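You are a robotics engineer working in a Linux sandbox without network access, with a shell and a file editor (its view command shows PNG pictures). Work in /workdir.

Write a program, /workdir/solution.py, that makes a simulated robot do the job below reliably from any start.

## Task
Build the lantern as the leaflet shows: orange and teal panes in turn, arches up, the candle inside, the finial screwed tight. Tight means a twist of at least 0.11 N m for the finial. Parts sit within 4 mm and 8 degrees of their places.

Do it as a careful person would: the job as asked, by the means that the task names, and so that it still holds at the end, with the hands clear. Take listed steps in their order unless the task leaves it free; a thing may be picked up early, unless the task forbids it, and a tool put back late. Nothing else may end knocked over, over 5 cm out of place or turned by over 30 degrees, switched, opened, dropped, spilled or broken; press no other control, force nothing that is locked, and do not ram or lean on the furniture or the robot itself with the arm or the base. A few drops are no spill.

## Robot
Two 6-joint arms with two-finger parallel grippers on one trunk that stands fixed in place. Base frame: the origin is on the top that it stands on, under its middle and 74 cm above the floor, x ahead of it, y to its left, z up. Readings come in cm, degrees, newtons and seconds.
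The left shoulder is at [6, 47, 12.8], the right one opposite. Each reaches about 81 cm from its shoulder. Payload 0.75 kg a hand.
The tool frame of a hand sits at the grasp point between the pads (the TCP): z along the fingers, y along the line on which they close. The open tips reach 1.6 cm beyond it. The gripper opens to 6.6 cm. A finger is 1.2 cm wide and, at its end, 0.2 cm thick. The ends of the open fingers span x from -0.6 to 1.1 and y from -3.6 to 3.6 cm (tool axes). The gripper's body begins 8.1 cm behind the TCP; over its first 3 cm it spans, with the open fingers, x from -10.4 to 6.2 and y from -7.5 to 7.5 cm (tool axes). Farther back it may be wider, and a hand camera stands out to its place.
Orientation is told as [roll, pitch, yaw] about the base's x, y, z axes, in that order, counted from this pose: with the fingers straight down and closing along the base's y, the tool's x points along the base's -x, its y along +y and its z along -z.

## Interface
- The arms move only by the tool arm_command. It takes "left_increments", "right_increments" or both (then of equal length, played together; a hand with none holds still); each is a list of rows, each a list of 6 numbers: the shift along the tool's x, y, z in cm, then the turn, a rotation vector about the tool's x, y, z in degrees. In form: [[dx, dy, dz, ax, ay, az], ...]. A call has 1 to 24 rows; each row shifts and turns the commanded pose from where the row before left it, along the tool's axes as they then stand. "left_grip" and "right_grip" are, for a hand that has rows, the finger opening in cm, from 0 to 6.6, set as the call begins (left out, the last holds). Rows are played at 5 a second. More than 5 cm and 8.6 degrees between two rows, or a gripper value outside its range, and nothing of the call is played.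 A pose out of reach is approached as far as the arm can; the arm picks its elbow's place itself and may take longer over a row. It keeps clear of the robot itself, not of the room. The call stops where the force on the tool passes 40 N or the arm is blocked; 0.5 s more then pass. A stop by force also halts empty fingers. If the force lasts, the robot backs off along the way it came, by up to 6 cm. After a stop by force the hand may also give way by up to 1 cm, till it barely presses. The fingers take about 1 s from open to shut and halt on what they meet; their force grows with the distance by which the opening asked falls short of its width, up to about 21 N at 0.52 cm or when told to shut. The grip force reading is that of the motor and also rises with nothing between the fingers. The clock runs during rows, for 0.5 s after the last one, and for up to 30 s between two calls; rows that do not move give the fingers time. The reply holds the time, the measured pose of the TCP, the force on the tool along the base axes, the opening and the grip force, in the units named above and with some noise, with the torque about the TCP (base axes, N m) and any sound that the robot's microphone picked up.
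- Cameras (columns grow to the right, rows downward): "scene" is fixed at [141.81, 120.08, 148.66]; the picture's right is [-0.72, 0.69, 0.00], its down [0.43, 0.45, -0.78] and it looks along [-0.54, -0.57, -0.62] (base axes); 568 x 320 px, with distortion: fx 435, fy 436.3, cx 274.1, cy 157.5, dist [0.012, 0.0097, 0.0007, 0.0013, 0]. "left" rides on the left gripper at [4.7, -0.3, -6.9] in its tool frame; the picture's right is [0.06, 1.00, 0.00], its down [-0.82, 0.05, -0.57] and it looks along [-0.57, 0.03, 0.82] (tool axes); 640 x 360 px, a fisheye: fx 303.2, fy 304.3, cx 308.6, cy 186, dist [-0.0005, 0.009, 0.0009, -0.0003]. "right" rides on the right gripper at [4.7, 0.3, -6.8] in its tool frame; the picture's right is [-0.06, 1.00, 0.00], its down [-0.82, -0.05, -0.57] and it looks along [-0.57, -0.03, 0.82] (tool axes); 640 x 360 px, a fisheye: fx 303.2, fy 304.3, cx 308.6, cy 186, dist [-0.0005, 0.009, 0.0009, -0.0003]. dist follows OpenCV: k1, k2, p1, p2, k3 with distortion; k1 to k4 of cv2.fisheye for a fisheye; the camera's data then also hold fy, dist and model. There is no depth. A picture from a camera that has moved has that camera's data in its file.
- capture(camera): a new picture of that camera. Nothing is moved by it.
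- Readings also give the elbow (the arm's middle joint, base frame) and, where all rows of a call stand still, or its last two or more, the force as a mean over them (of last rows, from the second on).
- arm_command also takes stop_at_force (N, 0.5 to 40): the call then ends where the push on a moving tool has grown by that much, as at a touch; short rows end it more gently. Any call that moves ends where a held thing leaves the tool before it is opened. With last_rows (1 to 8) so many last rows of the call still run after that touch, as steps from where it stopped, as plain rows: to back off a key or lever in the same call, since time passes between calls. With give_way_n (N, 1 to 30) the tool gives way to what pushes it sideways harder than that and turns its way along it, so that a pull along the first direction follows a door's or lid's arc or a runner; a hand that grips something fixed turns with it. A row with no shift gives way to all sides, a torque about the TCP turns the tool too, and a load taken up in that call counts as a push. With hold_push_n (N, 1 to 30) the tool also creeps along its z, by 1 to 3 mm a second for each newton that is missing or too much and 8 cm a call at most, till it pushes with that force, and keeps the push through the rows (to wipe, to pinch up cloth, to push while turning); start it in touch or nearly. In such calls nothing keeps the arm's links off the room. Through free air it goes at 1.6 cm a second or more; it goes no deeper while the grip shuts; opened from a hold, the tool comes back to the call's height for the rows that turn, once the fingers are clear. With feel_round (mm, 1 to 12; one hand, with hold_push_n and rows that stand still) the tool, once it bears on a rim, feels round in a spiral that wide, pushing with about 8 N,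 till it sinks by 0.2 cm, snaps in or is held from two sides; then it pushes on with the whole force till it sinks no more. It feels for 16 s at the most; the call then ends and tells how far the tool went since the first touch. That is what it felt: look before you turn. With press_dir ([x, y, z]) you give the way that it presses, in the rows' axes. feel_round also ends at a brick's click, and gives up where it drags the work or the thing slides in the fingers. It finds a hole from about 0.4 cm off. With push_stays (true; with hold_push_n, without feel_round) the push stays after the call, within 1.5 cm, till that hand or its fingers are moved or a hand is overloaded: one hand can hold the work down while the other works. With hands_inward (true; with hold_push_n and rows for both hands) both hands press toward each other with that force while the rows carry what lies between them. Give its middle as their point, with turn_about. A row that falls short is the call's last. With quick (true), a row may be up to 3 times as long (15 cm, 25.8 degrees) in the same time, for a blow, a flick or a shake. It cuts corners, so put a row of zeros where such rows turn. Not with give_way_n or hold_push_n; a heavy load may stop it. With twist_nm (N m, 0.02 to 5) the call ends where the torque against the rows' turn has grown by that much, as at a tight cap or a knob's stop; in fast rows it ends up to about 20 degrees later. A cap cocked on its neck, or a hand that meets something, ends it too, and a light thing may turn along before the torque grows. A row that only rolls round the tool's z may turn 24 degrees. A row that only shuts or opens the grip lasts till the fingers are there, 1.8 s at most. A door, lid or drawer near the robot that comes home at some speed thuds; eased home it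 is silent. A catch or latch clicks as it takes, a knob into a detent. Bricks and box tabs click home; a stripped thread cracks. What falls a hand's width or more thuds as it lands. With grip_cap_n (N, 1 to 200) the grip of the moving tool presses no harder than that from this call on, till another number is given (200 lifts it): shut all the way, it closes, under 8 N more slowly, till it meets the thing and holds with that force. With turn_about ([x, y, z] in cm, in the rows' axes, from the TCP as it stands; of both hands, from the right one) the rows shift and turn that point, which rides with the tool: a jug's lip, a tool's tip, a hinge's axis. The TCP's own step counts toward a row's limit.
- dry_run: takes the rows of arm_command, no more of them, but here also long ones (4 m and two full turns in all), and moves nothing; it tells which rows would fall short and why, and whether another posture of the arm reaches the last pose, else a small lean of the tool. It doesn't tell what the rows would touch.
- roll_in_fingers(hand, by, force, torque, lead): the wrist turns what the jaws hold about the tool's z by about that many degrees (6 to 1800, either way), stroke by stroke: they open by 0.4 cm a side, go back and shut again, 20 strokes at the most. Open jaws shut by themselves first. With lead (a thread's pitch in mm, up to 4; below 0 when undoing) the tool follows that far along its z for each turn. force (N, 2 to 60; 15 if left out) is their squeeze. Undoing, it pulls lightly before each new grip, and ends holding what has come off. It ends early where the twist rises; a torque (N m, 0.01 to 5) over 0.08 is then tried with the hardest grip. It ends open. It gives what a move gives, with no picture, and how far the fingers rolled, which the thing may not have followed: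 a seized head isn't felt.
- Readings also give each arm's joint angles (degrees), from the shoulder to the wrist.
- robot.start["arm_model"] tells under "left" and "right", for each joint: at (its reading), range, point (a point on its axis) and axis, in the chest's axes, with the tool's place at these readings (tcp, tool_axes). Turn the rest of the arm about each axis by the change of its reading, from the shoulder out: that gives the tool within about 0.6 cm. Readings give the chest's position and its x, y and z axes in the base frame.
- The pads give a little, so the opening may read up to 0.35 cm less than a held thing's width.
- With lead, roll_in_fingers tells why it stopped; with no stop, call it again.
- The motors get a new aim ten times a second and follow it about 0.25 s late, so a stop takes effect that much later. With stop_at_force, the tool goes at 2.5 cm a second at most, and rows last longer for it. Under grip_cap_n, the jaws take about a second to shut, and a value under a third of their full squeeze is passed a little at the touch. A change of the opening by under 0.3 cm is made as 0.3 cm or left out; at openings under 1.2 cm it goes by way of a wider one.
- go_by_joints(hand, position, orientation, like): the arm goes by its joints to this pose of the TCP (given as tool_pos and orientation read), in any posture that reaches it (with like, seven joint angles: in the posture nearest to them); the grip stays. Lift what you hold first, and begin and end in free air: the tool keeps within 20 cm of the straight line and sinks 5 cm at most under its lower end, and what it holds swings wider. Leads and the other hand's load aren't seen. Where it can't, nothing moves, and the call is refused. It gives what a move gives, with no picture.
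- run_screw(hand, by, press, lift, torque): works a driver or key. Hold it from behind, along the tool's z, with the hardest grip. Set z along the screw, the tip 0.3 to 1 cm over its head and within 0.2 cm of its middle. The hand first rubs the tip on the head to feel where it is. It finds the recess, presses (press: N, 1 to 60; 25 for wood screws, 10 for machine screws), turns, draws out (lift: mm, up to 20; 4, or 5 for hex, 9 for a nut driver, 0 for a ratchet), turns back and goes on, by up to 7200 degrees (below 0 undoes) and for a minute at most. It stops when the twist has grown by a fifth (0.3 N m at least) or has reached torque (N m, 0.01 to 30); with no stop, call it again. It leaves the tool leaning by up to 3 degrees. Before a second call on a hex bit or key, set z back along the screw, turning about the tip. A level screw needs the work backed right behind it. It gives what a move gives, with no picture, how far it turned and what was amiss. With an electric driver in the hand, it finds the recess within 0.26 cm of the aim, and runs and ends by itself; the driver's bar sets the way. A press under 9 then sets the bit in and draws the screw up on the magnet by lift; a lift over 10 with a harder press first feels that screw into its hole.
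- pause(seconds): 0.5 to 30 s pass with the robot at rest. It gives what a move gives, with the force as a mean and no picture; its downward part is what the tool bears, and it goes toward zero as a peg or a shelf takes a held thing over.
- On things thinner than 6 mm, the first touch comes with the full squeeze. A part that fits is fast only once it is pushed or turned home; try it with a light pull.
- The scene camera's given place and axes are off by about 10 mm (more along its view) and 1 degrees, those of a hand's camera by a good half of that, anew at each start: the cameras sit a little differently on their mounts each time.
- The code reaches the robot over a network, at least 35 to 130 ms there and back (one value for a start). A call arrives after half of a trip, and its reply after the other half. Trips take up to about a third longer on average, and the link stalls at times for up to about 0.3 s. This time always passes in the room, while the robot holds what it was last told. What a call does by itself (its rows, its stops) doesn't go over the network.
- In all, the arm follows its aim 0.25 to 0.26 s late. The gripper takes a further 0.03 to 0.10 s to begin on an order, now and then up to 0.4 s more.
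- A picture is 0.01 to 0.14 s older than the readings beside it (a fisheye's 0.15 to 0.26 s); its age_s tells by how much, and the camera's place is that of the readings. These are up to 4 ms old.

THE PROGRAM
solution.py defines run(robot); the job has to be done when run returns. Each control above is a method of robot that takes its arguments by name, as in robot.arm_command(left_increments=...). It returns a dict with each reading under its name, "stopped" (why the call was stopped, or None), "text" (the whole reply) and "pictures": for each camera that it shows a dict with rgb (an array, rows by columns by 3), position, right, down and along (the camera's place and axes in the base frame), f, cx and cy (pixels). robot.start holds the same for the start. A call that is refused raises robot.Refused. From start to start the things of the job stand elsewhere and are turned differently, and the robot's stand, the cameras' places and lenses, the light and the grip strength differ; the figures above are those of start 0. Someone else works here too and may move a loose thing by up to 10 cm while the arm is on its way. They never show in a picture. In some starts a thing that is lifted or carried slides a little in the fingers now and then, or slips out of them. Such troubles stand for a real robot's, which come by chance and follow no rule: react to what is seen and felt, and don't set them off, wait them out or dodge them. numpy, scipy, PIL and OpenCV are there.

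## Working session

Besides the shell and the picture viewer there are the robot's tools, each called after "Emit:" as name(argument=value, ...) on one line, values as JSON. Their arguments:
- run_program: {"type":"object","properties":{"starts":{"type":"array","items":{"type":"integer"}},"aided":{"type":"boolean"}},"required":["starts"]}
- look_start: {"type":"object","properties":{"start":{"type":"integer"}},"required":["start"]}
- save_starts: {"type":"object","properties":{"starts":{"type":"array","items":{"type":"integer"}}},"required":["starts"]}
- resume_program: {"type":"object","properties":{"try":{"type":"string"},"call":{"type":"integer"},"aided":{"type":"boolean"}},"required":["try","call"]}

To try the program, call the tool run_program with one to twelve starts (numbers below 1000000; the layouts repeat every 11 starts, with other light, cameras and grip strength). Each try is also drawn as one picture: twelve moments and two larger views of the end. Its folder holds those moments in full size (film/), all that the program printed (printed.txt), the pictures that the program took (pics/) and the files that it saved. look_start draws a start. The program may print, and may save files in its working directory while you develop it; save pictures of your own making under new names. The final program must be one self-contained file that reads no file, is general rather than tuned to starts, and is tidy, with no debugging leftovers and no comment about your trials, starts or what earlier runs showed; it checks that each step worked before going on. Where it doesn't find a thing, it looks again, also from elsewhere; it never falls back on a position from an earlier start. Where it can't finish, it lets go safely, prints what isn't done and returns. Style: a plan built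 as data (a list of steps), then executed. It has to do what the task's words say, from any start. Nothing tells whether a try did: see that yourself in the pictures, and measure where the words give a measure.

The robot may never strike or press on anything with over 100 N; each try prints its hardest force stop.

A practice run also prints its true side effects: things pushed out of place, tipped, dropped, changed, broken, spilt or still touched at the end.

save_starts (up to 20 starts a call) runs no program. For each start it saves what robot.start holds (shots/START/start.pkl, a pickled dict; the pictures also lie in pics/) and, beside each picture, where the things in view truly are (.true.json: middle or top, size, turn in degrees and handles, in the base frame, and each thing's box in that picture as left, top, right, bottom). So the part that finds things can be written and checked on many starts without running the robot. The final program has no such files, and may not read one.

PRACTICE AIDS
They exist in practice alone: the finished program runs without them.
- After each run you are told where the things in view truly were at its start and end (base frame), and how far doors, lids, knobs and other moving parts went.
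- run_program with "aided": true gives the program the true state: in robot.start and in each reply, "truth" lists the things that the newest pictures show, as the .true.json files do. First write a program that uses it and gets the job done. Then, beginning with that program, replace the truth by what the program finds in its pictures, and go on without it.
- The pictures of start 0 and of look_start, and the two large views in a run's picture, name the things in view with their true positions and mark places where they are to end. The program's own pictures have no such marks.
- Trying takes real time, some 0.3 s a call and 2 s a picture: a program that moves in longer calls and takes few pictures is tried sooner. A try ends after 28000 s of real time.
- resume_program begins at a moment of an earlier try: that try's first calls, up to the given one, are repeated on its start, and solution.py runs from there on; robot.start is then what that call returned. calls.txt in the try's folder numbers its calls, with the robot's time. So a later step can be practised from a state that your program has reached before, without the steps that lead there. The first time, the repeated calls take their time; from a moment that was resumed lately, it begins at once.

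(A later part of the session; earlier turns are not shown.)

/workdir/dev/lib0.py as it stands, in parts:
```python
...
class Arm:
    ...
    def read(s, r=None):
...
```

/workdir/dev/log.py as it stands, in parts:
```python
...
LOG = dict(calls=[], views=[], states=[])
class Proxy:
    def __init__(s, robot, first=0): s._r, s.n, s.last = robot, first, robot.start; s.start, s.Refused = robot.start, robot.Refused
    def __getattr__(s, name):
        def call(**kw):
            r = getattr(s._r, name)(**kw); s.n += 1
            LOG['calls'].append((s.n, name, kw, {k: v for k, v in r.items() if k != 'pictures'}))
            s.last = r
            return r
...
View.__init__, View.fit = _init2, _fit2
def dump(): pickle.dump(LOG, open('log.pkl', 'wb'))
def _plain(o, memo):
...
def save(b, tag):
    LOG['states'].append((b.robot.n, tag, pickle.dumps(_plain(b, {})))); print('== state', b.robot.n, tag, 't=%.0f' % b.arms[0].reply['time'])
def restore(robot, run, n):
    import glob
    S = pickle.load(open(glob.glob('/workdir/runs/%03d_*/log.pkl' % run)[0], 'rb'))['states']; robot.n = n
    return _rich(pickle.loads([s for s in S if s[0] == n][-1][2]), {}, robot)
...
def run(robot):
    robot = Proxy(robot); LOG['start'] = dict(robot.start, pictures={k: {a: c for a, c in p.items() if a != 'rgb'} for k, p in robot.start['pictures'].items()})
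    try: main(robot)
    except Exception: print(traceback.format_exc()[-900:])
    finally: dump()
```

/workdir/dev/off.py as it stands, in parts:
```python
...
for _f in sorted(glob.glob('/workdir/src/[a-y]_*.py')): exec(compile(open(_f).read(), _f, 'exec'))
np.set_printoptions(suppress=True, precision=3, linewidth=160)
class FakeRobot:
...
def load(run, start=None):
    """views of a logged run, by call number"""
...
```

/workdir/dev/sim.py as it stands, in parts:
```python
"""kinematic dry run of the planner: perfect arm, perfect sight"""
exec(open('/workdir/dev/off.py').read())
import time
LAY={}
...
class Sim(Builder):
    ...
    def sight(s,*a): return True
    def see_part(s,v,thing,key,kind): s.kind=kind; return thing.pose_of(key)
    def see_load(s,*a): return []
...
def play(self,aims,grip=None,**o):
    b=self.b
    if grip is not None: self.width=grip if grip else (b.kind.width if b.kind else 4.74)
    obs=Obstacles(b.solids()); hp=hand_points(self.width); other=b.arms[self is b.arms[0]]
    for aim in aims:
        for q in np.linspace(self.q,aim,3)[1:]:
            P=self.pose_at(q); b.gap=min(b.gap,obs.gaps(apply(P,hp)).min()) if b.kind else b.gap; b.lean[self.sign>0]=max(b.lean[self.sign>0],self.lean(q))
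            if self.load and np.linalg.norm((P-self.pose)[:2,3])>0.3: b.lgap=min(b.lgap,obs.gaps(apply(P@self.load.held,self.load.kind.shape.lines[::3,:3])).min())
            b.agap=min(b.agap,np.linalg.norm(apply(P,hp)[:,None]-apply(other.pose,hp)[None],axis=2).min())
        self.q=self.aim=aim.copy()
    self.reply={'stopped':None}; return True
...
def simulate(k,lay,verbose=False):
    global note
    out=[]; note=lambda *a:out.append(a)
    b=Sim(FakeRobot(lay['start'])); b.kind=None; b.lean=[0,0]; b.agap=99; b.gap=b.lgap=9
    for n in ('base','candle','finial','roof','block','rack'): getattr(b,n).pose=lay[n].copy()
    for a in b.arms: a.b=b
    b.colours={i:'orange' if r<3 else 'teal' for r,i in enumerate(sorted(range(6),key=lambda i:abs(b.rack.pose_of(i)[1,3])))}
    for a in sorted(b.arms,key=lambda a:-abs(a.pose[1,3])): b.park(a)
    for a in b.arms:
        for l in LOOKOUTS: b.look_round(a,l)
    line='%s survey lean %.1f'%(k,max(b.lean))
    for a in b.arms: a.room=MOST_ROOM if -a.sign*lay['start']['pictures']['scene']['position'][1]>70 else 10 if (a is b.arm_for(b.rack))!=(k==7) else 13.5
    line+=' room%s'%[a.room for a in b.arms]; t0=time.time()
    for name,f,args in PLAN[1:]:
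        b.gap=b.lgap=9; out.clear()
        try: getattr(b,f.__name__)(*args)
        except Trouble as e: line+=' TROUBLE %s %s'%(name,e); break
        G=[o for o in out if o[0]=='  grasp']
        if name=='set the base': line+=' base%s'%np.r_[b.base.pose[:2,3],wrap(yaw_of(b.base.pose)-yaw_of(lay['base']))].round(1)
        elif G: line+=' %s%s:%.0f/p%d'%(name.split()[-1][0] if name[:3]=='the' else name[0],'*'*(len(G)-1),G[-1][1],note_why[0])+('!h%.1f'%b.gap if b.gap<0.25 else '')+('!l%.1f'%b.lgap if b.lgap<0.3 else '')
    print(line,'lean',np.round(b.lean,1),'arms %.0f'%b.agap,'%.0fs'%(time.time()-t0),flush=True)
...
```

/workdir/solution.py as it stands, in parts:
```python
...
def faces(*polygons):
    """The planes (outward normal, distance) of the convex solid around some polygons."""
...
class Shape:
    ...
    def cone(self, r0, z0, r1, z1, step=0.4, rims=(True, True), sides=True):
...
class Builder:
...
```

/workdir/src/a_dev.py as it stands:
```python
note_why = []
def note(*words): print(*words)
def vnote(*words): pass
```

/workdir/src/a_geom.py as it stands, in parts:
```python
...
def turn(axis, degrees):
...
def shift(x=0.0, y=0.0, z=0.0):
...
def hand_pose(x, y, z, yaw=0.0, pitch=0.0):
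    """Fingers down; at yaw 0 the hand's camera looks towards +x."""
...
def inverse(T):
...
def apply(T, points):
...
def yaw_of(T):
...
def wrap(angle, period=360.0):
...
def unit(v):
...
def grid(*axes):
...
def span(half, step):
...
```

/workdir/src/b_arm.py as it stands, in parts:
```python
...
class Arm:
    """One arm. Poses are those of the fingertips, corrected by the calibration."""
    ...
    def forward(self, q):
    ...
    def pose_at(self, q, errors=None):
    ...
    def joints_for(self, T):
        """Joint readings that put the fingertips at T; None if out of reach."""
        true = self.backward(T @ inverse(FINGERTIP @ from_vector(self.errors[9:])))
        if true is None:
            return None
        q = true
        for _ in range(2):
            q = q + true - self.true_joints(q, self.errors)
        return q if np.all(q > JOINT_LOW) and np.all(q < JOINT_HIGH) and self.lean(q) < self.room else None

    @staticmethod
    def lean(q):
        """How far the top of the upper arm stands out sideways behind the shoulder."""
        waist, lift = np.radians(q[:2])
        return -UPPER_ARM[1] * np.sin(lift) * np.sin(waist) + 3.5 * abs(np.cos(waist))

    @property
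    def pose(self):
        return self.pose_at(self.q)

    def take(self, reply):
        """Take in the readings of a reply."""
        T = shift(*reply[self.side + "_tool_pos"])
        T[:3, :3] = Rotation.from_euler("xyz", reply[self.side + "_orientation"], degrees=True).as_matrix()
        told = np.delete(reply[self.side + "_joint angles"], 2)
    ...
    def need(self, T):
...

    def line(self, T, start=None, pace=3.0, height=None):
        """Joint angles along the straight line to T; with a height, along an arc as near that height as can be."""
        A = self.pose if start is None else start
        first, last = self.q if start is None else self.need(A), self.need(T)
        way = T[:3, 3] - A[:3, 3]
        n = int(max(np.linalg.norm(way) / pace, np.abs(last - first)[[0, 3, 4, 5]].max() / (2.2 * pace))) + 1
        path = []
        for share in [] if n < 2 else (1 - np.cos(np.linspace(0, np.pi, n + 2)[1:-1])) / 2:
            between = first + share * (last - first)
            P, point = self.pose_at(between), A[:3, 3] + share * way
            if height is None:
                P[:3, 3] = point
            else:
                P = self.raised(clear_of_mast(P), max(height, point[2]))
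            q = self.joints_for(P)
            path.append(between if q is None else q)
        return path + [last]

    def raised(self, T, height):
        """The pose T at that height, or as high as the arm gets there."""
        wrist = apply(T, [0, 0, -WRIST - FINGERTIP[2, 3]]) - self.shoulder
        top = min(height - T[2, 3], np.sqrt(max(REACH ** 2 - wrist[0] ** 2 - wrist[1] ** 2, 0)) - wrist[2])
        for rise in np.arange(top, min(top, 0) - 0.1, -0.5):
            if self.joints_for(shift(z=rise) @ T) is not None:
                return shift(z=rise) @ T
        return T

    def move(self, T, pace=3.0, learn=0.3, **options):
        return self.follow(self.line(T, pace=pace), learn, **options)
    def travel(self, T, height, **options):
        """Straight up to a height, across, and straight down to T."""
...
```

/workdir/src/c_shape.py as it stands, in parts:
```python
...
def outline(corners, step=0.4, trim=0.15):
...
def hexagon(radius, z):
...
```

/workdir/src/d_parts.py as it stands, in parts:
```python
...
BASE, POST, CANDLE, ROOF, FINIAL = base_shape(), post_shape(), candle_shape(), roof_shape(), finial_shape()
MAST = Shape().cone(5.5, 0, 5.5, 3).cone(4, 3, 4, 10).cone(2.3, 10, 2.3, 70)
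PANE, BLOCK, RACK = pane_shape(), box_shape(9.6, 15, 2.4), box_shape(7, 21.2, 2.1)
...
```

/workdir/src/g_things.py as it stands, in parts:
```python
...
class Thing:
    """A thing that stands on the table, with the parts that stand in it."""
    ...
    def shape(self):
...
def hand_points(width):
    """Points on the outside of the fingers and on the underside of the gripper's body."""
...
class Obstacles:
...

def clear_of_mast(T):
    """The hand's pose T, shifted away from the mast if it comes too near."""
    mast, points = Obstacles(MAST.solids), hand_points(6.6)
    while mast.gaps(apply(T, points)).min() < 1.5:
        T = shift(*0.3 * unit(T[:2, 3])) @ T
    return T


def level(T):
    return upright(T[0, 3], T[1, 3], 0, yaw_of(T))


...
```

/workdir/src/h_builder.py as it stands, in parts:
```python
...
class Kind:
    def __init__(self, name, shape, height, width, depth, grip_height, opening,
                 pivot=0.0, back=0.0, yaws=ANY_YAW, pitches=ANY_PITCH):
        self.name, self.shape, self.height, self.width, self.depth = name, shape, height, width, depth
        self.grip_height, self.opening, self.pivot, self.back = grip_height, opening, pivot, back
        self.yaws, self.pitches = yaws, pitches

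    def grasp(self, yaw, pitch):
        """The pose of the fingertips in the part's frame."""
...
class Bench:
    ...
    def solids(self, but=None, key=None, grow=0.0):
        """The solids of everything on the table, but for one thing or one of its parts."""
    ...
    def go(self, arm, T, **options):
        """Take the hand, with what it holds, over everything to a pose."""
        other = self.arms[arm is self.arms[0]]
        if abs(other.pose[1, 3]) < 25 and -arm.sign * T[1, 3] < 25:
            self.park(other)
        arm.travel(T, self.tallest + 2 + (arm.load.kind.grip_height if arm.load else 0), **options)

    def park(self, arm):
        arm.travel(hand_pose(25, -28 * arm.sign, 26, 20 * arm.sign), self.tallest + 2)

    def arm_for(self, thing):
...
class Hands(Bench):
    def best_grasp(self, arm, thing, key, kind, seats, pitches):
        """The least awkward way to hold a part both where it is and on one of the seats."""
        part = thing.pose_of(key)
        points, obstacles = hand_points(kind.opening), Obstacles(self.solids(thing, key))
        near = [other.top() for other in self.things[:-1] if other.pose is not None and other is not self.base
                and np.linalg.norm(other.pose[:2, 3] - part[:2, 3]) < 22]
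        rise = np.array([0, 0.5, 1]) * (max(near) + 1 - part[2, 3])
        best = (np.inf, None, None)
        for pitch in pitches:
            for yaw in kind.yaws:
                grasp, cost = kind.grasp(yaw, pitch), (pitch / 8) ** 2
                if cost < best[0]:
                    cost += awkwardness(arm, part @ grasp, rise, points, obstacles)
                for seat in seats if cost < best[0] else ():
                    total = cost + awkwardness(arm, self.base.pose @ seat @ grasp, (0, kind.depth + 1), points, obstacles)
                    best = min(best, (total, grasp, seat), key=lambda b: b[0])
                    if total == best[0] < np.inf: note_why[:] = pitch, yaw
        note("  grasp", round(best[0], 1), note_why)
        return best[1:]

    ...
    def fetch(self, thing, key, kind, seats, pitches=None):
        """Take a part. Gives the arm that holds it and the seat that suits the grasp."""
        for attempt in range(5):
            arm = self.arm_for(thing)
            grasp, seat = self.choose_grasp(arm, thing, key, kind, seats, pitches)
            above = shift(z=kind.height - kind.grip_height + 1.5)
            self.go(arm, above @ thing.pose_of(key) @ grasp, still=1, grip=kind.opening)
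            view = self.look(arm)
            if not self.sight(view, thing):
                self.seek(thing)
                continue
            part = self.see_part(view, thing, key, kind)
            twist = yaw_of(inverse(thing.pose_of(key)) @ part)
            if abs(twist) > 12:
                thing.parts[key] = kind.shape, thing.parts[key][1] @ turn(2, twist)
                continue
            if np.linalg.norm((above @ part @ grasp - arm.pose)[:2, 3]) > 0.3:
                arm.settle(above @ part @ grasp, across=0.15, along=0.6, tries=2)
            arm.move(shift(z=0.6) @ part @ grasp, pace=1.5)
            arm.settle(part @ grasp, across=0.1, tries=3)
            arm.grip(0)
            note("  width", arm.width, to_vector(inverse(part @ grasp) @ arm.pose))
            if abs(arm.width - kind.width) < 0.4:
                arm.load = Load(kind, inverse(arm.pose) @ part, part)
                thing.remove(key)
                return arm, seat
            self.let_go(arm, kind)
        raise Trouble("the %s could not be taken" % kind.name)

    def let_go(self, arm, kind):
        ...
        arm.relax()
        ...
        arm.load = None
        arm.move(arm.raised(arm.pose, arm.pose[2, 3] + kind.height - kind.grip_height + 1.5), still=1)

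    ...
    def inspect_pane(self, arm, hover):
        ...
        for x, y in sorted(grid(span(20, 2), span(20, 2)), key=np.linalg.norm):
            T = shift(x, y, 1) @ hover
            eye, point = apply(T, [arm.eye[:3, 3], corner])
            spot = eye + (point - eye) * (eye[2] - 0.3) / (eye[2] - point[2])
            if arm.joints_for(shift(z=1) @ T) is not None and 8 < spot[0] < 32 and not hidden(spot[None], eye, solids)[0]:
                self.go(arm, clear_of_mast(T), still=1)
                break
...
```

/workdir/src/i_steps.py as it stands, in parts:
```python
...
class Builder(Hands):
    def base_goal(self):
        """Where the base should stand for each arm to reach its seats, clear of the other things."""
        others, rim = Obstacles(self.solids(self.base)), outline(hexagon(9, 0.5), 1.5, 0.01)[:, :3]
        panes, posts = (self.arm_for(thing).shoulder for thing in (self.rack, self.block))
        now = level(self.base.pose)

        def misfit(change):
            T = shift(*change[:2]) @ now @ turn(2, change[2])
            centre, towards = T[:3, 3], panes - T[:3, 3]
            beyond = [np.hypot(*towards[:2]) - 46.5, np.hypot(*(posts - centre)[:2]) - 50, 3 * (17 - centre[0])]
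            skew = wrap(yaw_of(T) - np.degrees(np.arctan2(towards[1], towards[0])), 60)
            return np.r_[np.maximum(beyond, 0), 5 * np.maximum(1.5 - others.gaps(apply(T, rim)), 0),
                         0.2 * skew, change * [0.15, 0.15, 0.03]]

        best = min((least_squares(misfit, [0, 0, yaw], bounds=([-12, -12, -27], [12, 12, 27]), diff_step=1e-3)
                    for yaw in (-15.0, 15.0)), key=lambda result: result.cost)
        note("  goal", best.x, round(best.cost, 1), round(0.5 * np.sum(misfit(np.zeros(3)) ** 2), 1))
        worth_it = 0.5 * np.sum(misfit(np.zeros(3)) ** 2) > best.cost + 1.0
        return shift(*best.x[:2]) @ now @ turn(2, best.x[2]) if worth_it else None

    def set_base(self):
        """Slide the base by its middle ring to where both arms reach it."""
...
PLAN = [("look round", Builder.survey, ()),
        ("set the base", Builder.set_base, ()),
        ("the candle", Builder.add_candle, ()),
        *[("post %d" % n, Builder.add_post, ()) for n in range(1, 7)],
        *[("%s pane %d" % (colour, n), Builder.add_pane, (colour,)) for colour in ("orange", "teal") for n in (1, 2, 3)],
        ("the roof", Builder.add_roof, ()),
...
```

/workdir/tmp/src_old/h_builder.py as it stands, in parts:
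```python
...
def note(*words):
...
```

```bash
cd /workdir; python - <<'E'
p='src/i_steps.py'; s=open(p).read()
old=s[s.index('    def base_goal'):s.index('    def set_base')]
new='''    def base_goal(self):
        """Where the base should stand for each arm to reach its seats; None if it stands well enough."""
        others, rim = Obstacles(self.solids(self.base)), outline(hexagon(9, 0.5), 2.0, 0.01)[:, :3]
        panes, posts = (self.arm_for(thing).shoulder * [1, 1, 0] for thing in (self.rack, self.block))
        now, moves = level(self.base.pose), grid(span(6, 0.5), span(12, 0.5), [0.0])
        centres, turns, costs = now[:3, 3] + moves, span(27, 3), []
        reach = (np.maximum(np.linalg.norm(panes - centres, axis=1) - 46.5, 0) ** 2
                 + np.maximum(np.linalg.norm(posts - centres, axis=1) - 50, 0) ** 2
                 + 9 * np.maximum(17 - centres[:, 0], 0) ** 2 + 0.04 * np.sum(moves ** 2, 1))
        towards = np.degrees(np.arctan2(*(panes - centres).T[1::-1]))
        for yaw in yaw_of(now) + turns:
            gaps = others.gaps((centres[:, None] + apply(turn(2, yaw), rim)).reshape(-1, 3)).reshape(len(moves), -1).min(1)
            costs.append(reach + 25 * np.maximum(1.4 - gaps, 0) ** 2 + 0.03 * wrap(yaw - towards, 60) ** 2
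                         + 0.001 * (yaw - yaw_of(now)) ** 2)
        i, j = np.unravel_index(np.argmin(costs), np.shape(costs))
        stay = costs[len(turns) // 2][len(moves) // 2]
        note("  goal", moves[j], turns[i], round(costs[i][j], 1), round(stay, 1))
        return shift(*moves[j]) @ now @ turn(2, turns[i]) if stay > costs[i][j] + 3 else None

'''
s=s.replace(old,new)
open(p,'w').write(s)
p='src/h_builder.py'; s=open(p).read()
s=s.replace("hand_pose(25, -28 * arm.sign, 26, 20 * arm.sign)","hand_pose(27, -30 * arm.sign, 26, -10 * arm.sign)")
s=s.replace('''            T = shift(x, y, 1) @ hover
''','''            T = clear_of_mast(shift(x, y, 1) @ hover)
''').replace("self.go(arm, clear_of_mast(T), still=1)","self.go(arm, T, still=1)")
open(p,'w').write(s)
p='dev/sim.py'; s=open(p).read()
s=s.replace("s.kind=kind; return","s.kind=kind; s.ex=(thing,key); return").replace("obs=Obstacles(b.solids())","obs=Obstacles(b.solids(*b.ex) if b.ex[1] in b.ex[0].parts or b.ex[1] is None else b.solids())").replace("b.kind=None;","b.kind=None; b.ex=(Thing('',MAST,0),None);")
s=s.replace("line+=' TROUBLE %s %s'%(name,e); break","import traceback; line+=' TROUBLE %s %s'%(name,[(f.name,f.lineno) for f in traceback.extract_tb(e.__traceback__)][2:]); break")
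open(p,'w').write(s)
E
(python dev/sim.py "range(6)" > tmp/f1.txt 2>&1) & (python dev/sim.py "range(6,11)" > tmp/f2.txt 2>&1); wait; cat tmp/f1.txt tmp/f2.txt
```

```text
0 survey lean 9.5 room[10, 13.5] base[17.2  1.7 -0. ] c:0/p0 p:3/p5 p:1/p-5 p:1/p5 p:0/p0 p:0/p0 p:0/p0 o:4/p0 o:6/p5 o:3/p0 t:3/p0 t:6/p5 t:0/p0 r*:0/p5 f*:1/p0!h-0.2 lean [ 9.6 13.7] arms 9 12s
1 survey lean 9.5 room[10, 13.5] base[ 17.4   1.8 -12. ] c:0/p0 p:3/p-10 p:1/p-5 p:1/p5 p:0/p0 p:0/p0 p:0/p0 o:4/p0 o:3/p0 o:6/p5 t:3/p0 t:6/p5 t:0/p0!l-0.2 r*:0/p0 f*:1/p0!h-0.0 lean [ 9.5 13.8] arms 5 13s
2 survey lean 9.5 room[23.0, 13.5] base[17.2  1.3 18. ] c:0/p0 p:2/p5 p:0/p-5 p:1/p5 p:0/p0 p:0/p0 p:0/p0 o:14/p10!h-0.0!l0.2 o:6/p10 o:3/p0 t:3/p0 t:6/p10 t:0/p0 r*:0/p0 f**:1/p0!h-0.1 lean [12.8 13.8] arms 5 12s
3 survey lean 9.5 room[13.5, 23.0] base[ 17.   -1.5 -15. ] c:0/p0 p:2/p-5 p:1/p-5!h0.2 p:0/p5 p:0/p5 p:4/p15 p:4/p15 o:4/p5!l0.2 o:6/p5 o:3/p0 t:3/p0 t:6/p5 t:1/p0 r*:0/p0 f*:1/p0!h-0.1 lean [13.2 15.1] arms 9 13s
4 survey lean 9.5 room[13.5, 23.0] base[17.5 -1.6  9. ] c:0/p0 p:2/p-10 p:1/p-5 p:0/p5 p:0/p5 p:4/p15 p:6/p20 o:7/p10!h0.1!l0.2 o:6/p5 o:3/p0!l0.2 t:3/p0 t:6/p5 t:1/p0 r*:0/p0 f*:1/p0!h-0.1 lean [13.  16.1] arms 8 14s
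5 survey lean 9.5 room[13.5, 23.0] base[17.2 -1.4 18. ] c:0/p0 p:2/p-5 p:1/p-5!h-1.0 p:2/p10 p:2/p10 p:7/p20 p:10/p25!h-0.3 o:4/p0!l0.2 o:6/p5 o:3/p0 t:3/p0 t:7/p10!h0.2 t:1/p0 r*:0/p0 TROUBLE the finial [('bring_finial_near', 101), ('fetch', 231), ('go', 75), ('travel', 170), ('line', 139), ('need', 116)] lean [13.1 19.6] arms 8 9s
6 survey lean 9.5 room[10, 13.5] base[16.9 -0.4 27. ] c:0/p5 p:2/p5 p:0/p0 p:1/p5 p:0/p0 p:0/p0 p:0/p5 o:12/p10!h0.0!l0.2 o:10/p15 o:3/p0 t:3/p0 t:10/p15 t:4/p15 r*:1/p5 f*:0/p0!h-0.2 lean [ 9.5 13.8] arms 5 11s
7 survey lean 9.5 room[13.5, 10] base[ 17.2   1.7 -12.2] c:2/p5!h0.1 p:2/p-10 p:1/p-5 p:1/p5 p:0/p0 p:0/p0 p:0/p5 o:3/p0 o:6/p5 o:3/p0 t:3/p0 t:6/p5 t:0/p0 r*:0/p5!l0.2 f*:1/p0!h-0.1 lean [12.8  9.5] arms 8 14s
8 survey lean 9.5 room[10, 13.5] base[17.2  1.5  9.2] c:0/p0 p:2/p-10 p:1/p-5 p:1/p5 p:0/p0 p:0/p0 p:0/p0 o:4/p0 o:6/p5 o:3/p0 t:3/p0!l0.3 t:6/p5 t:1/p5!l0.3 r*:2/p10 f**:1/p0!h-0.1 lean [ 9.5 13.8] arms 6 13s
9 survey lean 9.5 room[10, 13.5] base[17.   1.3 12. ] c:0/p0 p:2/p5 p:2/p-5 p:0/p0 p:2/p10 p:2/p10 p:0/p0 o:9/p0!h0.0 o:6/p10 o:3/p0 t:3/p0 t:6/p10 t:0/p0 r*:0/p0 TROUBLE the finial [('bring_finial_near', 101), ('fetch', 231), ('go', 75), ('travel', 170), ('line', 139), ('need', 116)] lean [ 9.5 13.1] arms 9 14s
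10 survey lean 9.5 room[10, 13.5] base[ 17.6   1.9 -27. ] c:0/p0 p:2/p-10 p:1/p-5 p:1/p5 p:0/p0 p:0/p0 p:0/p5 o:16/p20!h-0.0 o:3/p0 o:6/p5 t:3/p0 t:6/p5 t:0/p0 r*:0/p0 f**:2/p0!h-0.0 lean [10.1 13.7] arms 8 14s
```

```bash
cd /workdir; python - <<'E'
p='src/h_builder.py'; s=open(p).read()
s=s.replace('''        if abs(other.pose[1, 3]) < 25 and -arm.sign * T[1, 3] < 25:
            self.park(other)
''','''        if np.linalg.norm((other.pose - self.rest(other))[:3, 3]) > 2:
            self.park(other)
''')
s=s.replace('''    def park(self, arm):
        arm.travel(hand_pose(27, -30 * arm.sign, 26, -10 * arm.sign), self.tallest + 2)
''','''    @staticmethod
    def rest(arm):
        return hand_pose(27, -30 * arm.sign, 26, -10 * arm.sign)

    def park(self, arm):
        arm.travel(self.rest(arm), self.tallest + 2)
''')
s=s.replace("rise = np.array([0, 0.5, 1]) * (max(near) + 1 - part[2, 3])","rise = np.array([0, 0.5, 1]) * max(max(near) + 1 - part[2, 3], kind.hover)")
s=s.replace("shift(z=kind.height - kind.grip_height + 1.5)","shift(z=kind.hover)").replace("arm.pose[2, 3] + kind.height - kind.grip_height + 1.5","arm.pose[2, 3] + kind.hover")
s=s.replace('''        self.yaws, self.pitches = yaws, pitches
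''','''        self.yaws, self.pitches = yaws, pitches
        self.hover = height - grip_height + 1.5    # this far above the grasp the fingers are clear
''')
open(p,'w').write(s)
p='dev/sim.py'; s=open(p).read()
s=s.replace("            if self.load and","""            if V and b.kind and obs.gaps(apply(P,hp)).min()<-0.25: print('   hand',b.step,P[:3,3].round(1),apply(P,hp)[obs.gaps(apply(P,hp)).argmin()].round(1),obs.gaps(apply(P,hp)).min().round(1))
            if V and self.load and np.linalg.norm((P-self.pose)[:2,3])>0.3:
                pts=apply(P@self.load.held,self.load.kind.shape.lines[::3,:3]); g=obs.gaps(pts)
                if g.min()<0.3: print('   load',b.step,P[:3,3].round(1),pts[g.argmin()].round(1),g.min().round(1))
            if self.load and""")
s=s.replace("b.gap=b.lgap=9; out.clear()","b.gap=b.lgap=9; out.clear(); b.step=name").replace("LAY={}","LAY={}; V=len(sys.argv)>2")
open(p,'w').write(s)
E
(python dev/sim.py "[1,5,4]" v > tmp/f1.txt 2>&1) & (python dev/sim.py "[9,2,7]" v > tmp/f2.txt 2>&1); wait; cat tmp/f1.txt tmp/f2.txt
```

```text
   load teal pane 3 [23.1  3.4 20.4] [23.6  0.5 13.4] -0.2
   load teal pane 3 [23.1  3.4 20.4] [23.6  0.5 13.4] -0.2
   load teal pane 3 [23.1  3.4 20.4] [23.6  0.5 13.4] -0.2
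1 survey lean 9.5 room[10, 13.5] base[ 17.4   1.8 -12. ] c:0/p0 p:3/p-10 p:1/p-5 p:1/p5 p:0/p0 p:0/p0 p:0/p0 o:4/p0 o:3/p0 o:6/p5 t:3/p0 t:6/p5 t:0/p0!l-0.2 r*:0/p0 f**:1/p0!h-0.1 lean [ 9.5 13.8] arms 8 13s
   hand post 2 [ 8.8  7.4 16. ] [ 1.3  0.3 26.6] -1.0
   hand post 6 [ 6.4 14.3 15.8] [ 1.4  1.4 21.2] -0.3
   load orange pane 1 [18.8 -6.7 21. ] [16.2 -7.4 13.8] 0.2
   load orange pane 1 [18.8 -6.7 21. ] [16.2 -7.4 13.8] 0.2
5 survey lean 9.5 room[13.5, 23.0] base[17.2 -1.4 18. ] c:0/p0 p:2/p-5 p:1/p-5!h-1.0 p:2/p10 p:2/p10 p:7/p20 p:10/p25!h-0.3 o:4/p0!l0.2 o:6/p5 o:3/p0 t:3/p0 t:7/p10!h0.2 t:1/p0 r*:0/p0 f**:1/p0!h-0.1 lean [13.7 19.6] arms 8 15s
   load orange pane 1 [18.5 -7.1 21.1] [21.6 -6.1 13.8] 0.2
   load orange pane 1 [18.5 -7.1 21.1] [21.6 -6.1 13.8] 0.2
   load orange pane 3 [11.7 -0.3 20.9] [12.6  2.3 13.8] 0.2
   load orange pane 3 [11.7 -0.3 20.9] [12.6  2.3 13.8] 0.2
   load orange pane 3 [11.7 -0.3 20.9] [12.6  2.3 13.8] 0.2
4 survey lean 9.5 room[13.5, 23.0] base[17.5 -1.6  9. ] c:0/p0 p:2/p-10 p:1/p-5 p:0/p5 p:0/p5 p:4/p15 p:6/p20 o:7/p10!h0.1!l0.2 o:6/p5 o:3/p0!l0.2 t:3/p0 t:6/p5 t:1/p0 r*:0/p0 f*:1/p0!h-0.1 lean [13.  16.1] arms 8 13s
9 survey lean 9.5 room[10, 13.5] base[17.   1.3 12. ] c:0/p0 p:2/p5 p:2/p-5 p:0/p0 p:2/p10 p:2/p10 p:0/p0 o:9/p0!h0.0 o:6/p10 o:3/p0 t:3/p0 t:6/p10 t:0/p0 r*:0/p0 f**:1/p0!h-0.1 lean [ 9.5 13.8] arms 9 16s
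   load orange pane 1 [13.1  4.8 21.1] [11.4  3.3 13.8] 0.2
   load orange pane 1 [13.1  4.8 21.1] [11.4  3.3 13.8] 0.2
2 survey lean 9.5 room[23.0, 13.5] base[17.2  1.3 18. ] c:0/p0 p:2/p5 p:0/p-5 p:1/p5 p:0/p0 p:0/p0 p:0/p0 o:14/p10!h-0.0!l0.2 o:6/p10 o:3/p0 t:3/p0 t:6/p10 t:0/p0 r*:0/p0 f**:1/p0!h-0.1 lean [12.8 13.8] arms 9 16s
   load the roof [17.   1.9 19.5] [23.   6.6 13.8] 0.2
   load the roof [17.   1.9 19.5] [23.   6.6 13.8] 0.2
   load the roof [17.   1.9 19.5] [23.   6.6 13.8] 0.2
   load the roof [17.   1.9 18. ] [23.   6.6 12.3] 0.2
7 survey lean 9.5 room[13.5, 10] base[ 17.2   1.7 -12.2] c:2/p5!h0.1 p:2/p-10 p:1/p-5 p:1/p5 p:0/p0 p:0/p0 p:0/p5 o:3/p0 o:6/p5 o:3/p0 t:3/p0 t:6/p5 t:0/p0 r*:0/p5!l0.2 f*:1/p0!h-0.1 lean [12.8  9.5] arms 8 14s
```

```bash
cd /workdir; cat > tmp/t.py <<'E'
import sys; sys.argv=['x','[]']
exec(open('/workdir/dev/sim.py').read())
_f=Arm.follow
def f(self,path,*a,**k):
    if getattr(self.b,'step','')=='post 2' and len(path)>8:
        g=[Obstacles(MAST.solids).gaps(apply(self.pose_at(q),hand_points(3.4))).min() for q in path]
        if min(g)<1:
            for q,x in zip(path,g): print(q.round(0),self.pose_at(q)[:3,3].round(1),x.round(1))
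    return _f(self,path,*a,**k)
Arm.follow=f
simulate(5,LAY[5])
E
python tmp/t.py
```

```text
5 survey lean 9.5 room[13.5, 23.0] base[17.2 -1.4 18. ] c:0/p0 p:2/p-5 p:1/p-5!h-1.0 p:2/p10 p:2/p10 p:7/p20 p:10/p25!h-0.3 o:4/p0!l0.2 o:6/p5 o:3/p0 t:3/p0 t:7/p10!h0.2 t:1/p0 r*:0/p0 f**:1/p0!h-0.1 lean [13.7 19.6] arms 8 9s
```

```bash
cd /workdir; sed -i 's/if min(g)<1:/if path[0][4]>0 and max(self.pose_at(q)[1,3] for q in path)>15 and not self.load and len(path)>8:/' tmp/t.py; python tmp/t.py
```

```text
[ 80.  44.  33.   2. 100. -25.] [15.1 -7.5 15.6] 6.9
[ 80.  43.  35.   2.  99. -25.] [14.8 -7.3 15.6] 6.5
[ 81.  39.  41.   2.  96. -25.] [13.9 -6.7 15.6] 5.5
[ 82.  35.  50.   2.  92. -25.] [12.4 -5.5 15.6] 3.8
[ 84.  29.  59.   2.  88. -26.] [10.8 -3.7 15.6] 1.8
[ 82.  24.  68.   3.  85. -30.] [11.7 -1.3 15.6] 1.7
[ 84.  13.  84.   3.  80. -31.] [ 9.8  3.7 15.6] 1.5
[ 85.  -1. 102.   3.  75. -32.] [ 8.2 11.1 15.6] 1.6
[ 92.  -5. 107.   3.  74. -28.] [ 4.1 13.3 15.6] 1.6
[ 95.  -7. 109.   2.  74. -27.] [ 2.2 14.3 15.6] 1.7
[ 97. -13. 115.   2.  74. -27.] [ 1.6 17.7 15.6] 5.2
[ 98. -18. 120.   2.  74. -27.] [ 1.3 20.3 15.6] 7.9
[ 99. -21. 122.   2.  74. -27.] [ 1.1 21.9 15.6] 9.6
[100. -22. 123.   2.  75. -27.] [ 1.1 22.4 15.6] 10.2
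[100. -22. 124.   2.  73. -27.] [ 1.1 22.4 14.9] 10.2
5 survey lean 9.5 room[13.5, 23.0] base[17.2 -1.4 18. ] c:0/p0 p:2/p-5 p:1/p-5!h-1.0 p:2/p10 p:2/p10 p:7/p20 p:10/p25!h-0.3 o:4/p0!l0.2 o:6/p5 o:3/p0 t:3/p0 t:7/p10!h0.2 t:1/p0 r*:0/p0 f**:1/p0!h-0.1 lean [13.7 19.6] arms 8 11s
```

```bash
cd /workdir; python - <<'E'
p='src/g_things.py'; s=open(p).read()
old=s[s.index('def clear_of_mast'):s.index('def level')]
new='''HAND_HULL = faces(hand_points(6.6), hand_points(6.6) - [0, 0, 5])


def clear_of_mast(T):
    """The hand's pose T, shifted away from the mast if it comes too near."""
    hand, axis = Obstacles([HAND_HULL]), grid([0.0], [0.0], np.arange(10, 50, 2))
    while hand.gaps(apply(inverse(T), axis)).min() < MAST_RADIUS + 1.5:
        T = shift(*0.3 * unit(T[:2, 3])) @ T
    return T


'''
s=s.replace(old,new); open(p,'w').write(s)
p='src/d_parts.py'; s=open(p).read()
s=s.replace("MAST = Shape().cone(5.5, 0, 5.5, 3).cone(4, 3, 4, 10).cone(2.3, 10, 2.3, 70)","MAST_RADIUS = 2.3\nMAST = Shape().cone(5.5, 0, 5.5, 3).cone(4, 3, 4, 10).cone(MAST_RADIUS, 10, MAST_RADIUS, 70)")
open(p,'w').write(s)
p='src/b_arm.py'; s=open(p).read()
old=s[s.index("    def line(self"):s.index("    def raised(self")]
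new='''    def line(self, T, start=None, pace=3.0, height=None):
        """Joint angles along the straight line to T; with a height, along an arc as near that height as can be."""
        A = self.pose if start is None else start
        first, last = self.q if start is None else self.need(A), self.need(T)
        way = T[:3, 3] - A[:3, 3]

        def joints_at(share):
            between = first + share * (last - first)
            P, point = self.pose_at(between), A[:3, 3] + share * way
            if height is None:
                P[:3, 3] = point
            else:
                P = self.raised(clear_of_mast(P), max(height, point[2]))
            q = self.joints_for(P)
            return between if q is None else q

        def up_to(a, qa, b, qb):
            if b - a < 0.02 or np.linalg.norm((self.forward(qa) - self.forward(qb))[:3, 3]) < 1.7 * pace:
                return [qb]
            middle = joints_at((a + b) / 2)
            return up_to(a, qa, (a + b) / 2, middle) + up_to((a + b) / 2, middle, b, qb)

        n = int(max(np.linalg.norm(way) / pace, np.abs(last - first)[[0, 3, 4, 5]].max() / (2.2 * pace))) + 1
        shares = (1 - np.cos(np.linspace(0, np.pi, n + 1 + (n > 1)))) / 2
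        joints = [first, *map(joints_at, shares[1:-1]), last]
        return [q for stretch in zip(shares, joints, shares[1:], joints[1:]) for q in up_to(*stretch)]

'''
s=s.replace(old,new); open(p,'w').write(s)
E
(python dev/sim.py "range(6)" > tmp/f1.txt 2>&1) & (python dev/sim.py "range(6,11)" > tmp/f2.txt 2>&1); wait; cat tmp/f1.txt tmp/f2.txt | sed 's/survey lean 9.5//; s/ [pto]:[0-9]*\/p-*[0-9]* / . /g'
cat > dev/main.py <<'E'
def main(robot):
    b = Builder(robot); go_on(b, 0)
def go_on(b, first):
    for k, (name, step, args) in list(enumerate(PLAN))[first:]:
        print('--', name); step(b, *args); b.step = k; save(b, name)
E
cat > dev/build.sh <<'E'
#!/bin/bash
cd /workdir; cat src/a_geom.py src/a_dev.py src/[b-y]_*.py dev/log.py dev/main.py $1 > solution.py; python -c "import ast;ast.parse(open('solution.py').read())"
E
chmod +x dev/build.sh; dev/build.sh
```

```text
0  room[10, 13.5] base[17.2  1.7 -0. ] c:0/p0 . p:1/p-5 . p:0/p0 . p:0/p0 . o:6/p5 . t:3/p0 . t:0/p0 r*:0/p5 f**:1/p0!h-0.0 lean [ 9.6 13.7] arms 9 15s
1  room[10, 13.5] base[ 17.4   1.8 -12. ] c:0/p0 . p:1/p-5 . p:0/p0 . p:0/p0 . o:3/p0 . t:3/p0 . t:0/p0!l-0.2 r*:0/p0 f**:1/p0!h-0.1 lean [ 9.5 13.8] arms 8 14s
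2  room[23.0, 13.5] base[17.2  1.3 18. ] c:0/p0 . p:0/p-5 . p:0/p0 . p:0/p0 o:14/p10!h-0.0!l0.2 . o:3/p0 . t:6/p10 . r*:0/p0 f**:1/p0!h-0.1 lean [12.8 13.8] arms 9 14s
3  room[13.5, 23.0] base[ 17.   -1.5 -15. ] c:0/p0 . p:1/p-5!h0.2 . p:0/p5 . p:4/p15 o:4/p5!l0.2 . o:3/p0 . t:6/p5 . r*:0/p0 f*:1/p0!h-0.1 lean [13.2 15.1] arms 9 12s
4  room[13.5, 23.0] base[17.5 -1.6  9. ] c:0/p0 . p:1/p-5 . p:0/p5 . p:6/p20 o:7/p10!h0.1!l0.2 . o:3/p0!l0.2 . t:6/p5 . r*:0/p0 f*:1/p0!h-0.1 lean [13.  16.1] arms 8 13s
5  room[13.5, 23.0] base[17.2 -1.4 18. ] c:0/p0 . p:1/p-5!h0.2 . p:2/p10 . p:10/p25 o:4/p0!l0.2 . o:3/p0 . t:7/p10 . r*:0/p0 f**:1/p0!h-0.1 lean [13.7 19.6] arms 8 12s
6  room[10, 13.5] base[16.9 -0.4 27. ] c:0/p5 . p:0/p0 . p:0/p0 . p:0/p5 o:12/p10!h0.0!l0.2 . o:3/p0 . t:10/p15 . r*:1/p5 f*:0/p0!h-0.2 lean [ 9.5 13.8] arms 10 16s
7  room[13.5, 10] base[ 17.2   1.7 -12.2] c:2/p5 . p:1/p-5 . p:0/p0 . p:0/p5 . o:6/p5 . t:3/p0 . t:0/p0 r*:0/p5!l0.2 f*:1/p0!h-0.1 lean [12.8  9.5] arms 8 15s
8  room[10, 13.5] base[17.2  1.5  9.2] c:0/p0 . p:1/p-5 . p:0/p0 . p:0/p0 . o:6/p5 . t:3/p0!l0.3 . t:1/p5!l0.3 r*:2/p10 f**:1/p0!h-0.1 lean [ 9.5 13.8] arms 8 13s
9  room[10, 13.5] base[17.   1.3 12. ] c:0/p0 . p:2/p-5 . p:2/p10 . p:0/p0 o:9/p0!h0.0 . o:3/p0 . t:6/p10 . r*:0/p0 f**:1/p0!h-0.1 lean [ 9.5 13.8] arms 9 14s
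10  room[10, 13.5] base[ 17.6   1.9 -27. ] c:0/p0 . p:1/p-5 . p:0/p0 . p:0/p5 o:16/p20!h-0.0 . o:6/p5 . t:6/p5 . r*:0/p0 f**:2/p0!h-0.0 lean [10.1 13.7] arms 8 15s
```

```bash
cd /workdir; cat > src/a_dev.py <<'E'
note_why = []
NOTES = []
def note(*words): NOTES.append(' '.join(str(w) for w in words))
def vnote(*words): pass
E
cat > dev/main.py <<'E'
def main(robot):
    b = Builder(robot); go_on(b, 0)
def go_on(b, first):
    for k, (name, step, args) in list(enumerate(PLAN))[first:]:
        note('--', name); step(b, *args); b.step = k; save(b, name)
    print('DONE')
E
python - <<'E'
p='dev/log.py'; s=open(p).read()
s=s.replace("print('== state', b.robot.n, tag, 't=%.0f' % b.arms[0].reply['time'])","NOTES.append('== state %d %s t=%.0f' % (b.robot.n, tag, b.robot.last['time']))")
s=s.replace("def dump(): pickle.dump(LOG, open('log.pkl', 'wb'))","def dump(): pickle.dump(LOG, open('log.pkl', 'wb')); open('notes.txt', 'w').write('\\n'.join(NOTES) + '\\n')\ndef note(*words): NOTES.append(('%d' % CUR[0].n) + ' '.join(str(w) for w in words))\nCUR = []")
s=s.replace("robot = Proxy(robot); LOG","robot = Proxy(robot); CUR[:] = [robot]; LOG")
s=s.replace("""            s.last = r
""","""            s.last = r
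            if r.get('stopped'): note('  STOPPED', r['stopped'])
            odd = [l for l in r['text'].split('\\n') if l and not l.startswith(('left', 'right', 'time', 'chest', 'truth'))]
            if odd and name != 'capture': LOG.setdefault('odd', []).append((s.n, odd))
""")
s=s.replace("print(traceback.format_exc()[-900:])","note(traceback.format_exc()); print([n for n in NOTES if '--' in n[:6]][-1], traceback.format_exc()[-260:])")
s=s.replace("def restore(robot, run, n):","def restore(robot, run, n, start='*'):").replace("'/workdir/runs/%03d_*/log.pkl' % run","'/workdir/runs/%03d_start%s/log.pkl' % (run, start)")
open(p,'w').write(s)
p='dev/off.py'; s=open(p).read()
s=s.replace("np.set_printoptions(","def note(*a): print(*a)\nnp.set_printoptions(",1)
open(p,'w').write(s)
E
dev/build.sh
```

```text
(no output)
```

Emit:
run_program(starts=[202,209], aided=true)

```text
start 202: the program ran to its end; ended at 88 s after 47 calls; force stops 0; side effects: none; picture: runs/029_start202/film.png
truly, at the start (base frame, cm): lantern base middle [19.5, 3.9, 1.3], turned -113.0 degrees; lantern post middle [6.3, 30.7, 7.1], turned -7.0 degrees; orange pane middle [2.7, -10.3, 5.9], turned -7.0 degrees; lantern post middle [5.6, 25.7, 7.1], turned -7.0 degrees; orange pane middle [2.3, -13.9, 5.9], turned -7.0 degrees; lantern post middle [5.0, 20.8, 7.1], turned -7.0 degrees; orange pane middle [1.8, -17.4, 5.9], turned -7.0 degrees; lantern post middle [11.2, 30.1, 7.1], turned -7.0 degrees; teal pane middle [1.3, -21.0, 5.9], turned -7.0 degrees; lantern post middle [10.6, 25.1, 7.1], turned -7.0 degrees; teal pane middle [0.9, -24.6, 5.9], turned -7.0 degrees; lantern post middle [10.0, 20.1, 7.1], turned -7.0 degrees; teal pane middle [0.4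, -28.2, 5.9], turned -7.0 degrees; battery candle middle [19.7, 26.3, 3.9], turned -114.0 degrees; lantern roof middle [21.1, -26.4, 4.1], turned -100.0 degrees; finial middle [30.4, 29.3, 1.9], turned -112.0 degrees
truly, at the end (base frame, cm): lantern base middle [19.5, 3.9, 1.3], turned -113.0 degrees; lantern post middle [6.3, 30.7, 7.1], turned -7.0 degrees; orange pane middle [2.7, -10.3, 5.9], turned -7.0 degrees; lantern post middle [5.6, 25.7, 7.1], turned -7.0 degrees; orange pane middle [2.3, -13.9, 5.9], turned -7.0 degrees; lantern post middle [5.0, 20.8, 7.1], turned -7.0 degrees; orange pane middle [1.8, -17.4, 5.9], turned -7.0 degrees; lantern post middle [11.2, 30.1, 7.1], turned -7.0 degrees; teal pane middle [1.3, -21.0, 5.9], turned -7.0 degrees; lantern post middle [10.6, 25.1, 7.1], turned -7.0 degrees; teal pane middle [0.9, -24.6, 5.9], turned -7.0 degrees; lantern post middle [10.0, 20.1, 7.1], turned -7.0 degrees; teal pane middle [0.4, -28.2, 5.9], turned -7.0 degrees; battery candle middle [19.7, 26.3, 3.9], turned -114.0 degrees; lantern roof middle [21.1, -26.4, 4.1], turned -100.0 degrees; post block middle [8.1, 25.4, 1.2], turned -97.0 degrees
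0-- look round in(b, {})))); NOTES.append('== state %d %s t=%.0f' % (b.robot.n, tag, b.robot.last['time']))
                                                                                                                                 ~~~~~~~~~~~~^^^^^^^^
KeyError: 'time'

start 209: the program ran to its end; ended at 85 s after 47 calls; force stops 0; side effects: none; picture: runs/029_start209/film.png
truly, at the start (base frame, cm): lantern base middle [18.3, -3.8, 1.3], turned 104.0 degrees; lantern post middle [28.2, -33.6, 7.1], turned 161.0 degrees; orange pane middle [28.2, 15.8, 5.9], turned -173.0 degrees; lantern post middle [29.9, -28.8, 7.1], turned 161.0 degrees; orange pane middle [27.8, 19.4, 5.9], turned -173.0 degrees; lantern post middle [31.5, -24.1, 7.1], turned 161.0 degrees; orange pane middle [27.3, 23.0, 5.9], turned -173.0 degrees; lantern post middle [23.5, -31.9, 7.1], turned 161.0 degrees; teal pane middle [26.9, 26.5, 5.9], turned -173.0 degrees; lantern post middle [25.2, -27.2, 7.1], turned 161.0 degrees; teal pane middle [26.5, 30.1, 5.9], turned -173.0 degrees; lantern post middle [26.8, -22.5, 7.1], turned 161.0 degrees; teal pane middle [26.0, 33.7, 5.9], turned -173.0 degrees; battery candle middle [11.3, -20.9, 3.9], turned 87.0 degrees; lantern roof middle [5.7, 22.6, 4.1], turned 88.0 degrees; finial middle [16.6, -33.1, 1.9], turned 88.0 degrees
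truly, at the end (base frame, cm): lantern base middle [18.3, -3.8, 1.3], turned 104.0 degrees; lantern post middle [28.2, -33.6, 7.1], turned 161.0 degrees; orange pane middle [28.2, 15.8, 5.9], turned -173.0 degrees; lantern post middle [29.9, -28.8, 7.1], turned 161.0 degrees; orange pane middle [27.8, 19.4, 5.9], turned -173.0 degrees; lantern post middle [31.5, -24.1, 7.1], turned 161.0 degrees; orange pane middle [27.3, 23.0, 5.9], turned -173.0 degrees; lantern post middle [23.5, -31.9, 7.1], turned 161.0 degrees; teal pane middle [26.9, 26.5, 5.9], turned -173.0 degrees; lantern post middle [25.2, -27.2, 7.1], turned 161.0 degrees; teal pane middle [26.5, 30.1, 5.9], turned -173.0 degrees; lantern post middle [26.8, -22.5, 7.1], turned 161.0 degrees; teal pane middle [26.0, 33.7, 5.9], turned -173.0 degrees; battery candle middle [11.3, -20.9, 3.9], turned 87.0 degrees; lantern roof middle [5.7, 22.6, 4.1], turned 88.0 degrees; finial middle [16.6, -33.1, 1.9], turned 88.0 degrees
0-- look round in(b, {})))); NOTES.append('== state %d %s t=%.0f' % (b.robot.n, tag, b.robot.last['time']))
                                                                                                                                 ~~~~~~~~~~~~^^^^^^^^
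KeyError: 'time'
```

```bash
cd /workdir; sed -i "s/b.robot.last\['time'\]/max(a.reply['time'] for a in b.arms)/" dev/log.py; dev/build.sh; cat runs/029_start209/notes.txt | head -12
```

```text
0-- look round
12  locate base 0.71 [19.71 -1.15]
35  locate base 0.9 [18.02 -2.54]
47  calibration 12 18
47  room [23.0, np.float64(15.0)]
47  locate pane rack 0.83 [27.84 24.69]
47  locate post block 0.81 [ 27.09 -28.54]
47  locate roof 0.86 [ 6.13 22.46]
47  locate finial 0.94 [ 16.09 -33.39]
47  locate candle 0.8 [ 11.03 -20.99]
47Traceback (most recent call last):
  File "solution.py", line 1495, in run
```

Emit:
run_program(starts=[202,209], aided=true)

```text
start 202: the program ran to its end; ended at 450 s after 290 calls; force stops 0; side effects: lantern pane0 is still touched; picture: runs/030_start202/film.png
truly, at the start (base frame, cm): lantern base middle [19.5, 3.9, 1.3], turned -113.0 degrees; lantern post middle [6.3, 30.7, 7.1], turned -7.0 degrees; orange pane middle [2.7, -10.3, 5.9], turned -7.0 degrees; lantern post middle [5.6, 25.7, 7.1], turned -7.0 degrees; orange pane middle [2.3, -13.9, 5.9], turned -7.0 degrees; lantern post middle [5.0, 20.8, 7.1], turned -7.0 degrees; orange pane middle [1.8, -17.4, 5.9], turned -7.0 degrees; lantern post middle [11.2, 30.1, 7.1], turned -7.0 degrees; teal pane middle [1.3, -21.0, 5.9], turned -7.0 degrees; lantern post middle [10.6, 25.1, 7.1], turned -7.0 degrees; teal pane middle [0.9, -24.6, 5.9], turned -7.0 degrees; lantern post middle [10.0, 20.1, 7.1], turned -7.0 degrees; teal pane middle [0.4, -28.2, 5.9], turned -7.0 degrees; battery candle middle [19.7, 26.3, 3.9], turned -114.0 degrees; lantern roof middle [21.1, -26.4, 4.1], turned -100.0 degrees; finial middle [30.4, 29.3, 1.9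], turned -112.0 degrees
truly, at the end (base frame, cm): lantern base middle [16.8, -1.5, 1.3], turned -104.0 degrees; lantern post middle [18.4, 4.8, 7.3], turned 76.0 degrees; orange pane middle [18.6, 4.6, 23.2], turned 133.0 degrees; lantern post middle [23.0, 0.3, 7.3], turned 16.0 degrees; orange pane middle [2.3, -13.9, 5.9], turned -7.0 degrees; lantern post middle [21.4, -6.0, 7.3], turned -44.0 degrees; orange pane middle [1.8, -17.4, 5.9], turned -7.0 degrees; lantern post middle [12.1, 3.1, 7.3], turned 17.0 degrees; teal pane middle [1.3, -21.0, 5.9], turned -7.0 degrees; lantern post middle [10.5, -3.2, 7.3], turned -44.0 degrees; teal pane middle [0.9, -24.6, 5.9], turned -7.0 degrees; lantern post middle [15.2, -7.7, 7.3], turned 16.0 degrees; teal pane middle [0.4, -28.2, 5.9], turned -7.0 degrees; battery candle middle [16.8, -1.4, 4.7], turned -158.0 degrees; lantern roof middle [21.1, -26.4, 4.1], turned -100.0 degrees; finial middle [30.4, 29.3, 1.9], turned -112.0 degrees
188-- orange pane 1 olution.py", line 1251, in add
    self.insert(arm, seat)
    ~~~~~~~~~~~^^^^^^^^^^^
  File "solution.py", line 1235, in insert
    raise Trouble("the %s does not go into its place" % arm.load.kind.name)
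<run_path>.Trouble: the pane does not go into its place

start 209: the program ran to its end; ended at 495 s after 340 calls; force stops 0; side effects: lantern pane1 is still touched; picture: runs/030_start209/film.png
truly, at the start (base frame, cm): lantern base middle [18.3, -3.8, 1.3], turned 104.0 degrees; lantern post middle [28.2, -33.6, 7.1], turned 161.0 degrees; orange pane middle [28.2, 15.8, 5.9], turned -173.0 degrees; lantern post middle [29.9, -28.8, 7.1], turned 161.0 degrees; orange pane middle [27.8, 19.4, 5.9], turned -173.0 degrees; lantern post middle [31.5, -24.1, 7.1], turned 161.0 degrees; orange pane middle [27.3, 23.0, 5.9], turned -173.0 degrees; lantern post middle [23.5, -31.9, 7.1], turned 161.0 degrees; teal pane middle [26.9, 26.5, 5.9], turned -173.0 degrees; lantern post middle [25.2, -27.2, 7.1], turned 161.0 degrees; teal pane middle [26.5, 30.1, 5.9], turned -173.0 degrees; lantern post middle [26.8, -22.5, 7.1], turned 161.0 degrees; teal pane middle [26.0, 33.7, 5.9], turned -173.0 degrees; battery candle middle [11.3, -20.9, 3.9], turned 87.0 degrees; lantern roof middle [5.7, 22.6, 4.1], turned 88.0 degrees; finial middle [16.6, -33.1, 1.9], turned 88.0 degrees
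truly, at the end (base frame, cm): lantern base middle [17.1, 1.7, 1.3], turned 104.0 degrees; lantern post middle [12.4, -2.9, 7.3], turned -136.0 degrees; orange pane middle [18.6, 7.2, 8.0], turned 164.0 degrees; lantern post middle [10.9, 3.5, 7.3], turned 164.0 degrees; orange pane middle [11.7, 0.1, 19.7], turned 103.0 degrees; lantern post middle [15.5, 8.0, 7.3], turned -16.0 degrees; orange pane middle [27.3, 23.0, 5.9], turned -173.0 degrees; lantern post middle [18.7, -4.7, 7.3], turned 164.0 degrees; teal pane middle [26.9, 26.5, 5.9], turned -173.0 degrees; lantern post middle [23.4, -0.1, 7.3], turned -136.0 degrees; teal pane middle [26.5, 30.1, 5.9], turned -173.0 degrees; lantern post middle [21.8, 6.2, 7.3], turned 163.0 degrees; teal pane middle [26.0, 33.7, 5.9], turned -173.0 degrees; battery candle middle [17.2, 1.7, 4.7], turned 70.0 degrees; lantern roof middle [5.7, 22.6, 4.1], turned 88.0 degrees; finial middle [16.6, -33.1, 1.9], turned 88.0 degrees
222-- orange pane 2 olution.py", line 1251, in add
    self.insert(arm, seat)
    ~~~~~~~~~~~^^^^^^^^^^^
  File "solution.py", line 1235, in insert
    raise Trouble("the %s does not go into its place" % arm.load.kind.name)
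<run_path>.Trouble: the pane does not go into its place
```

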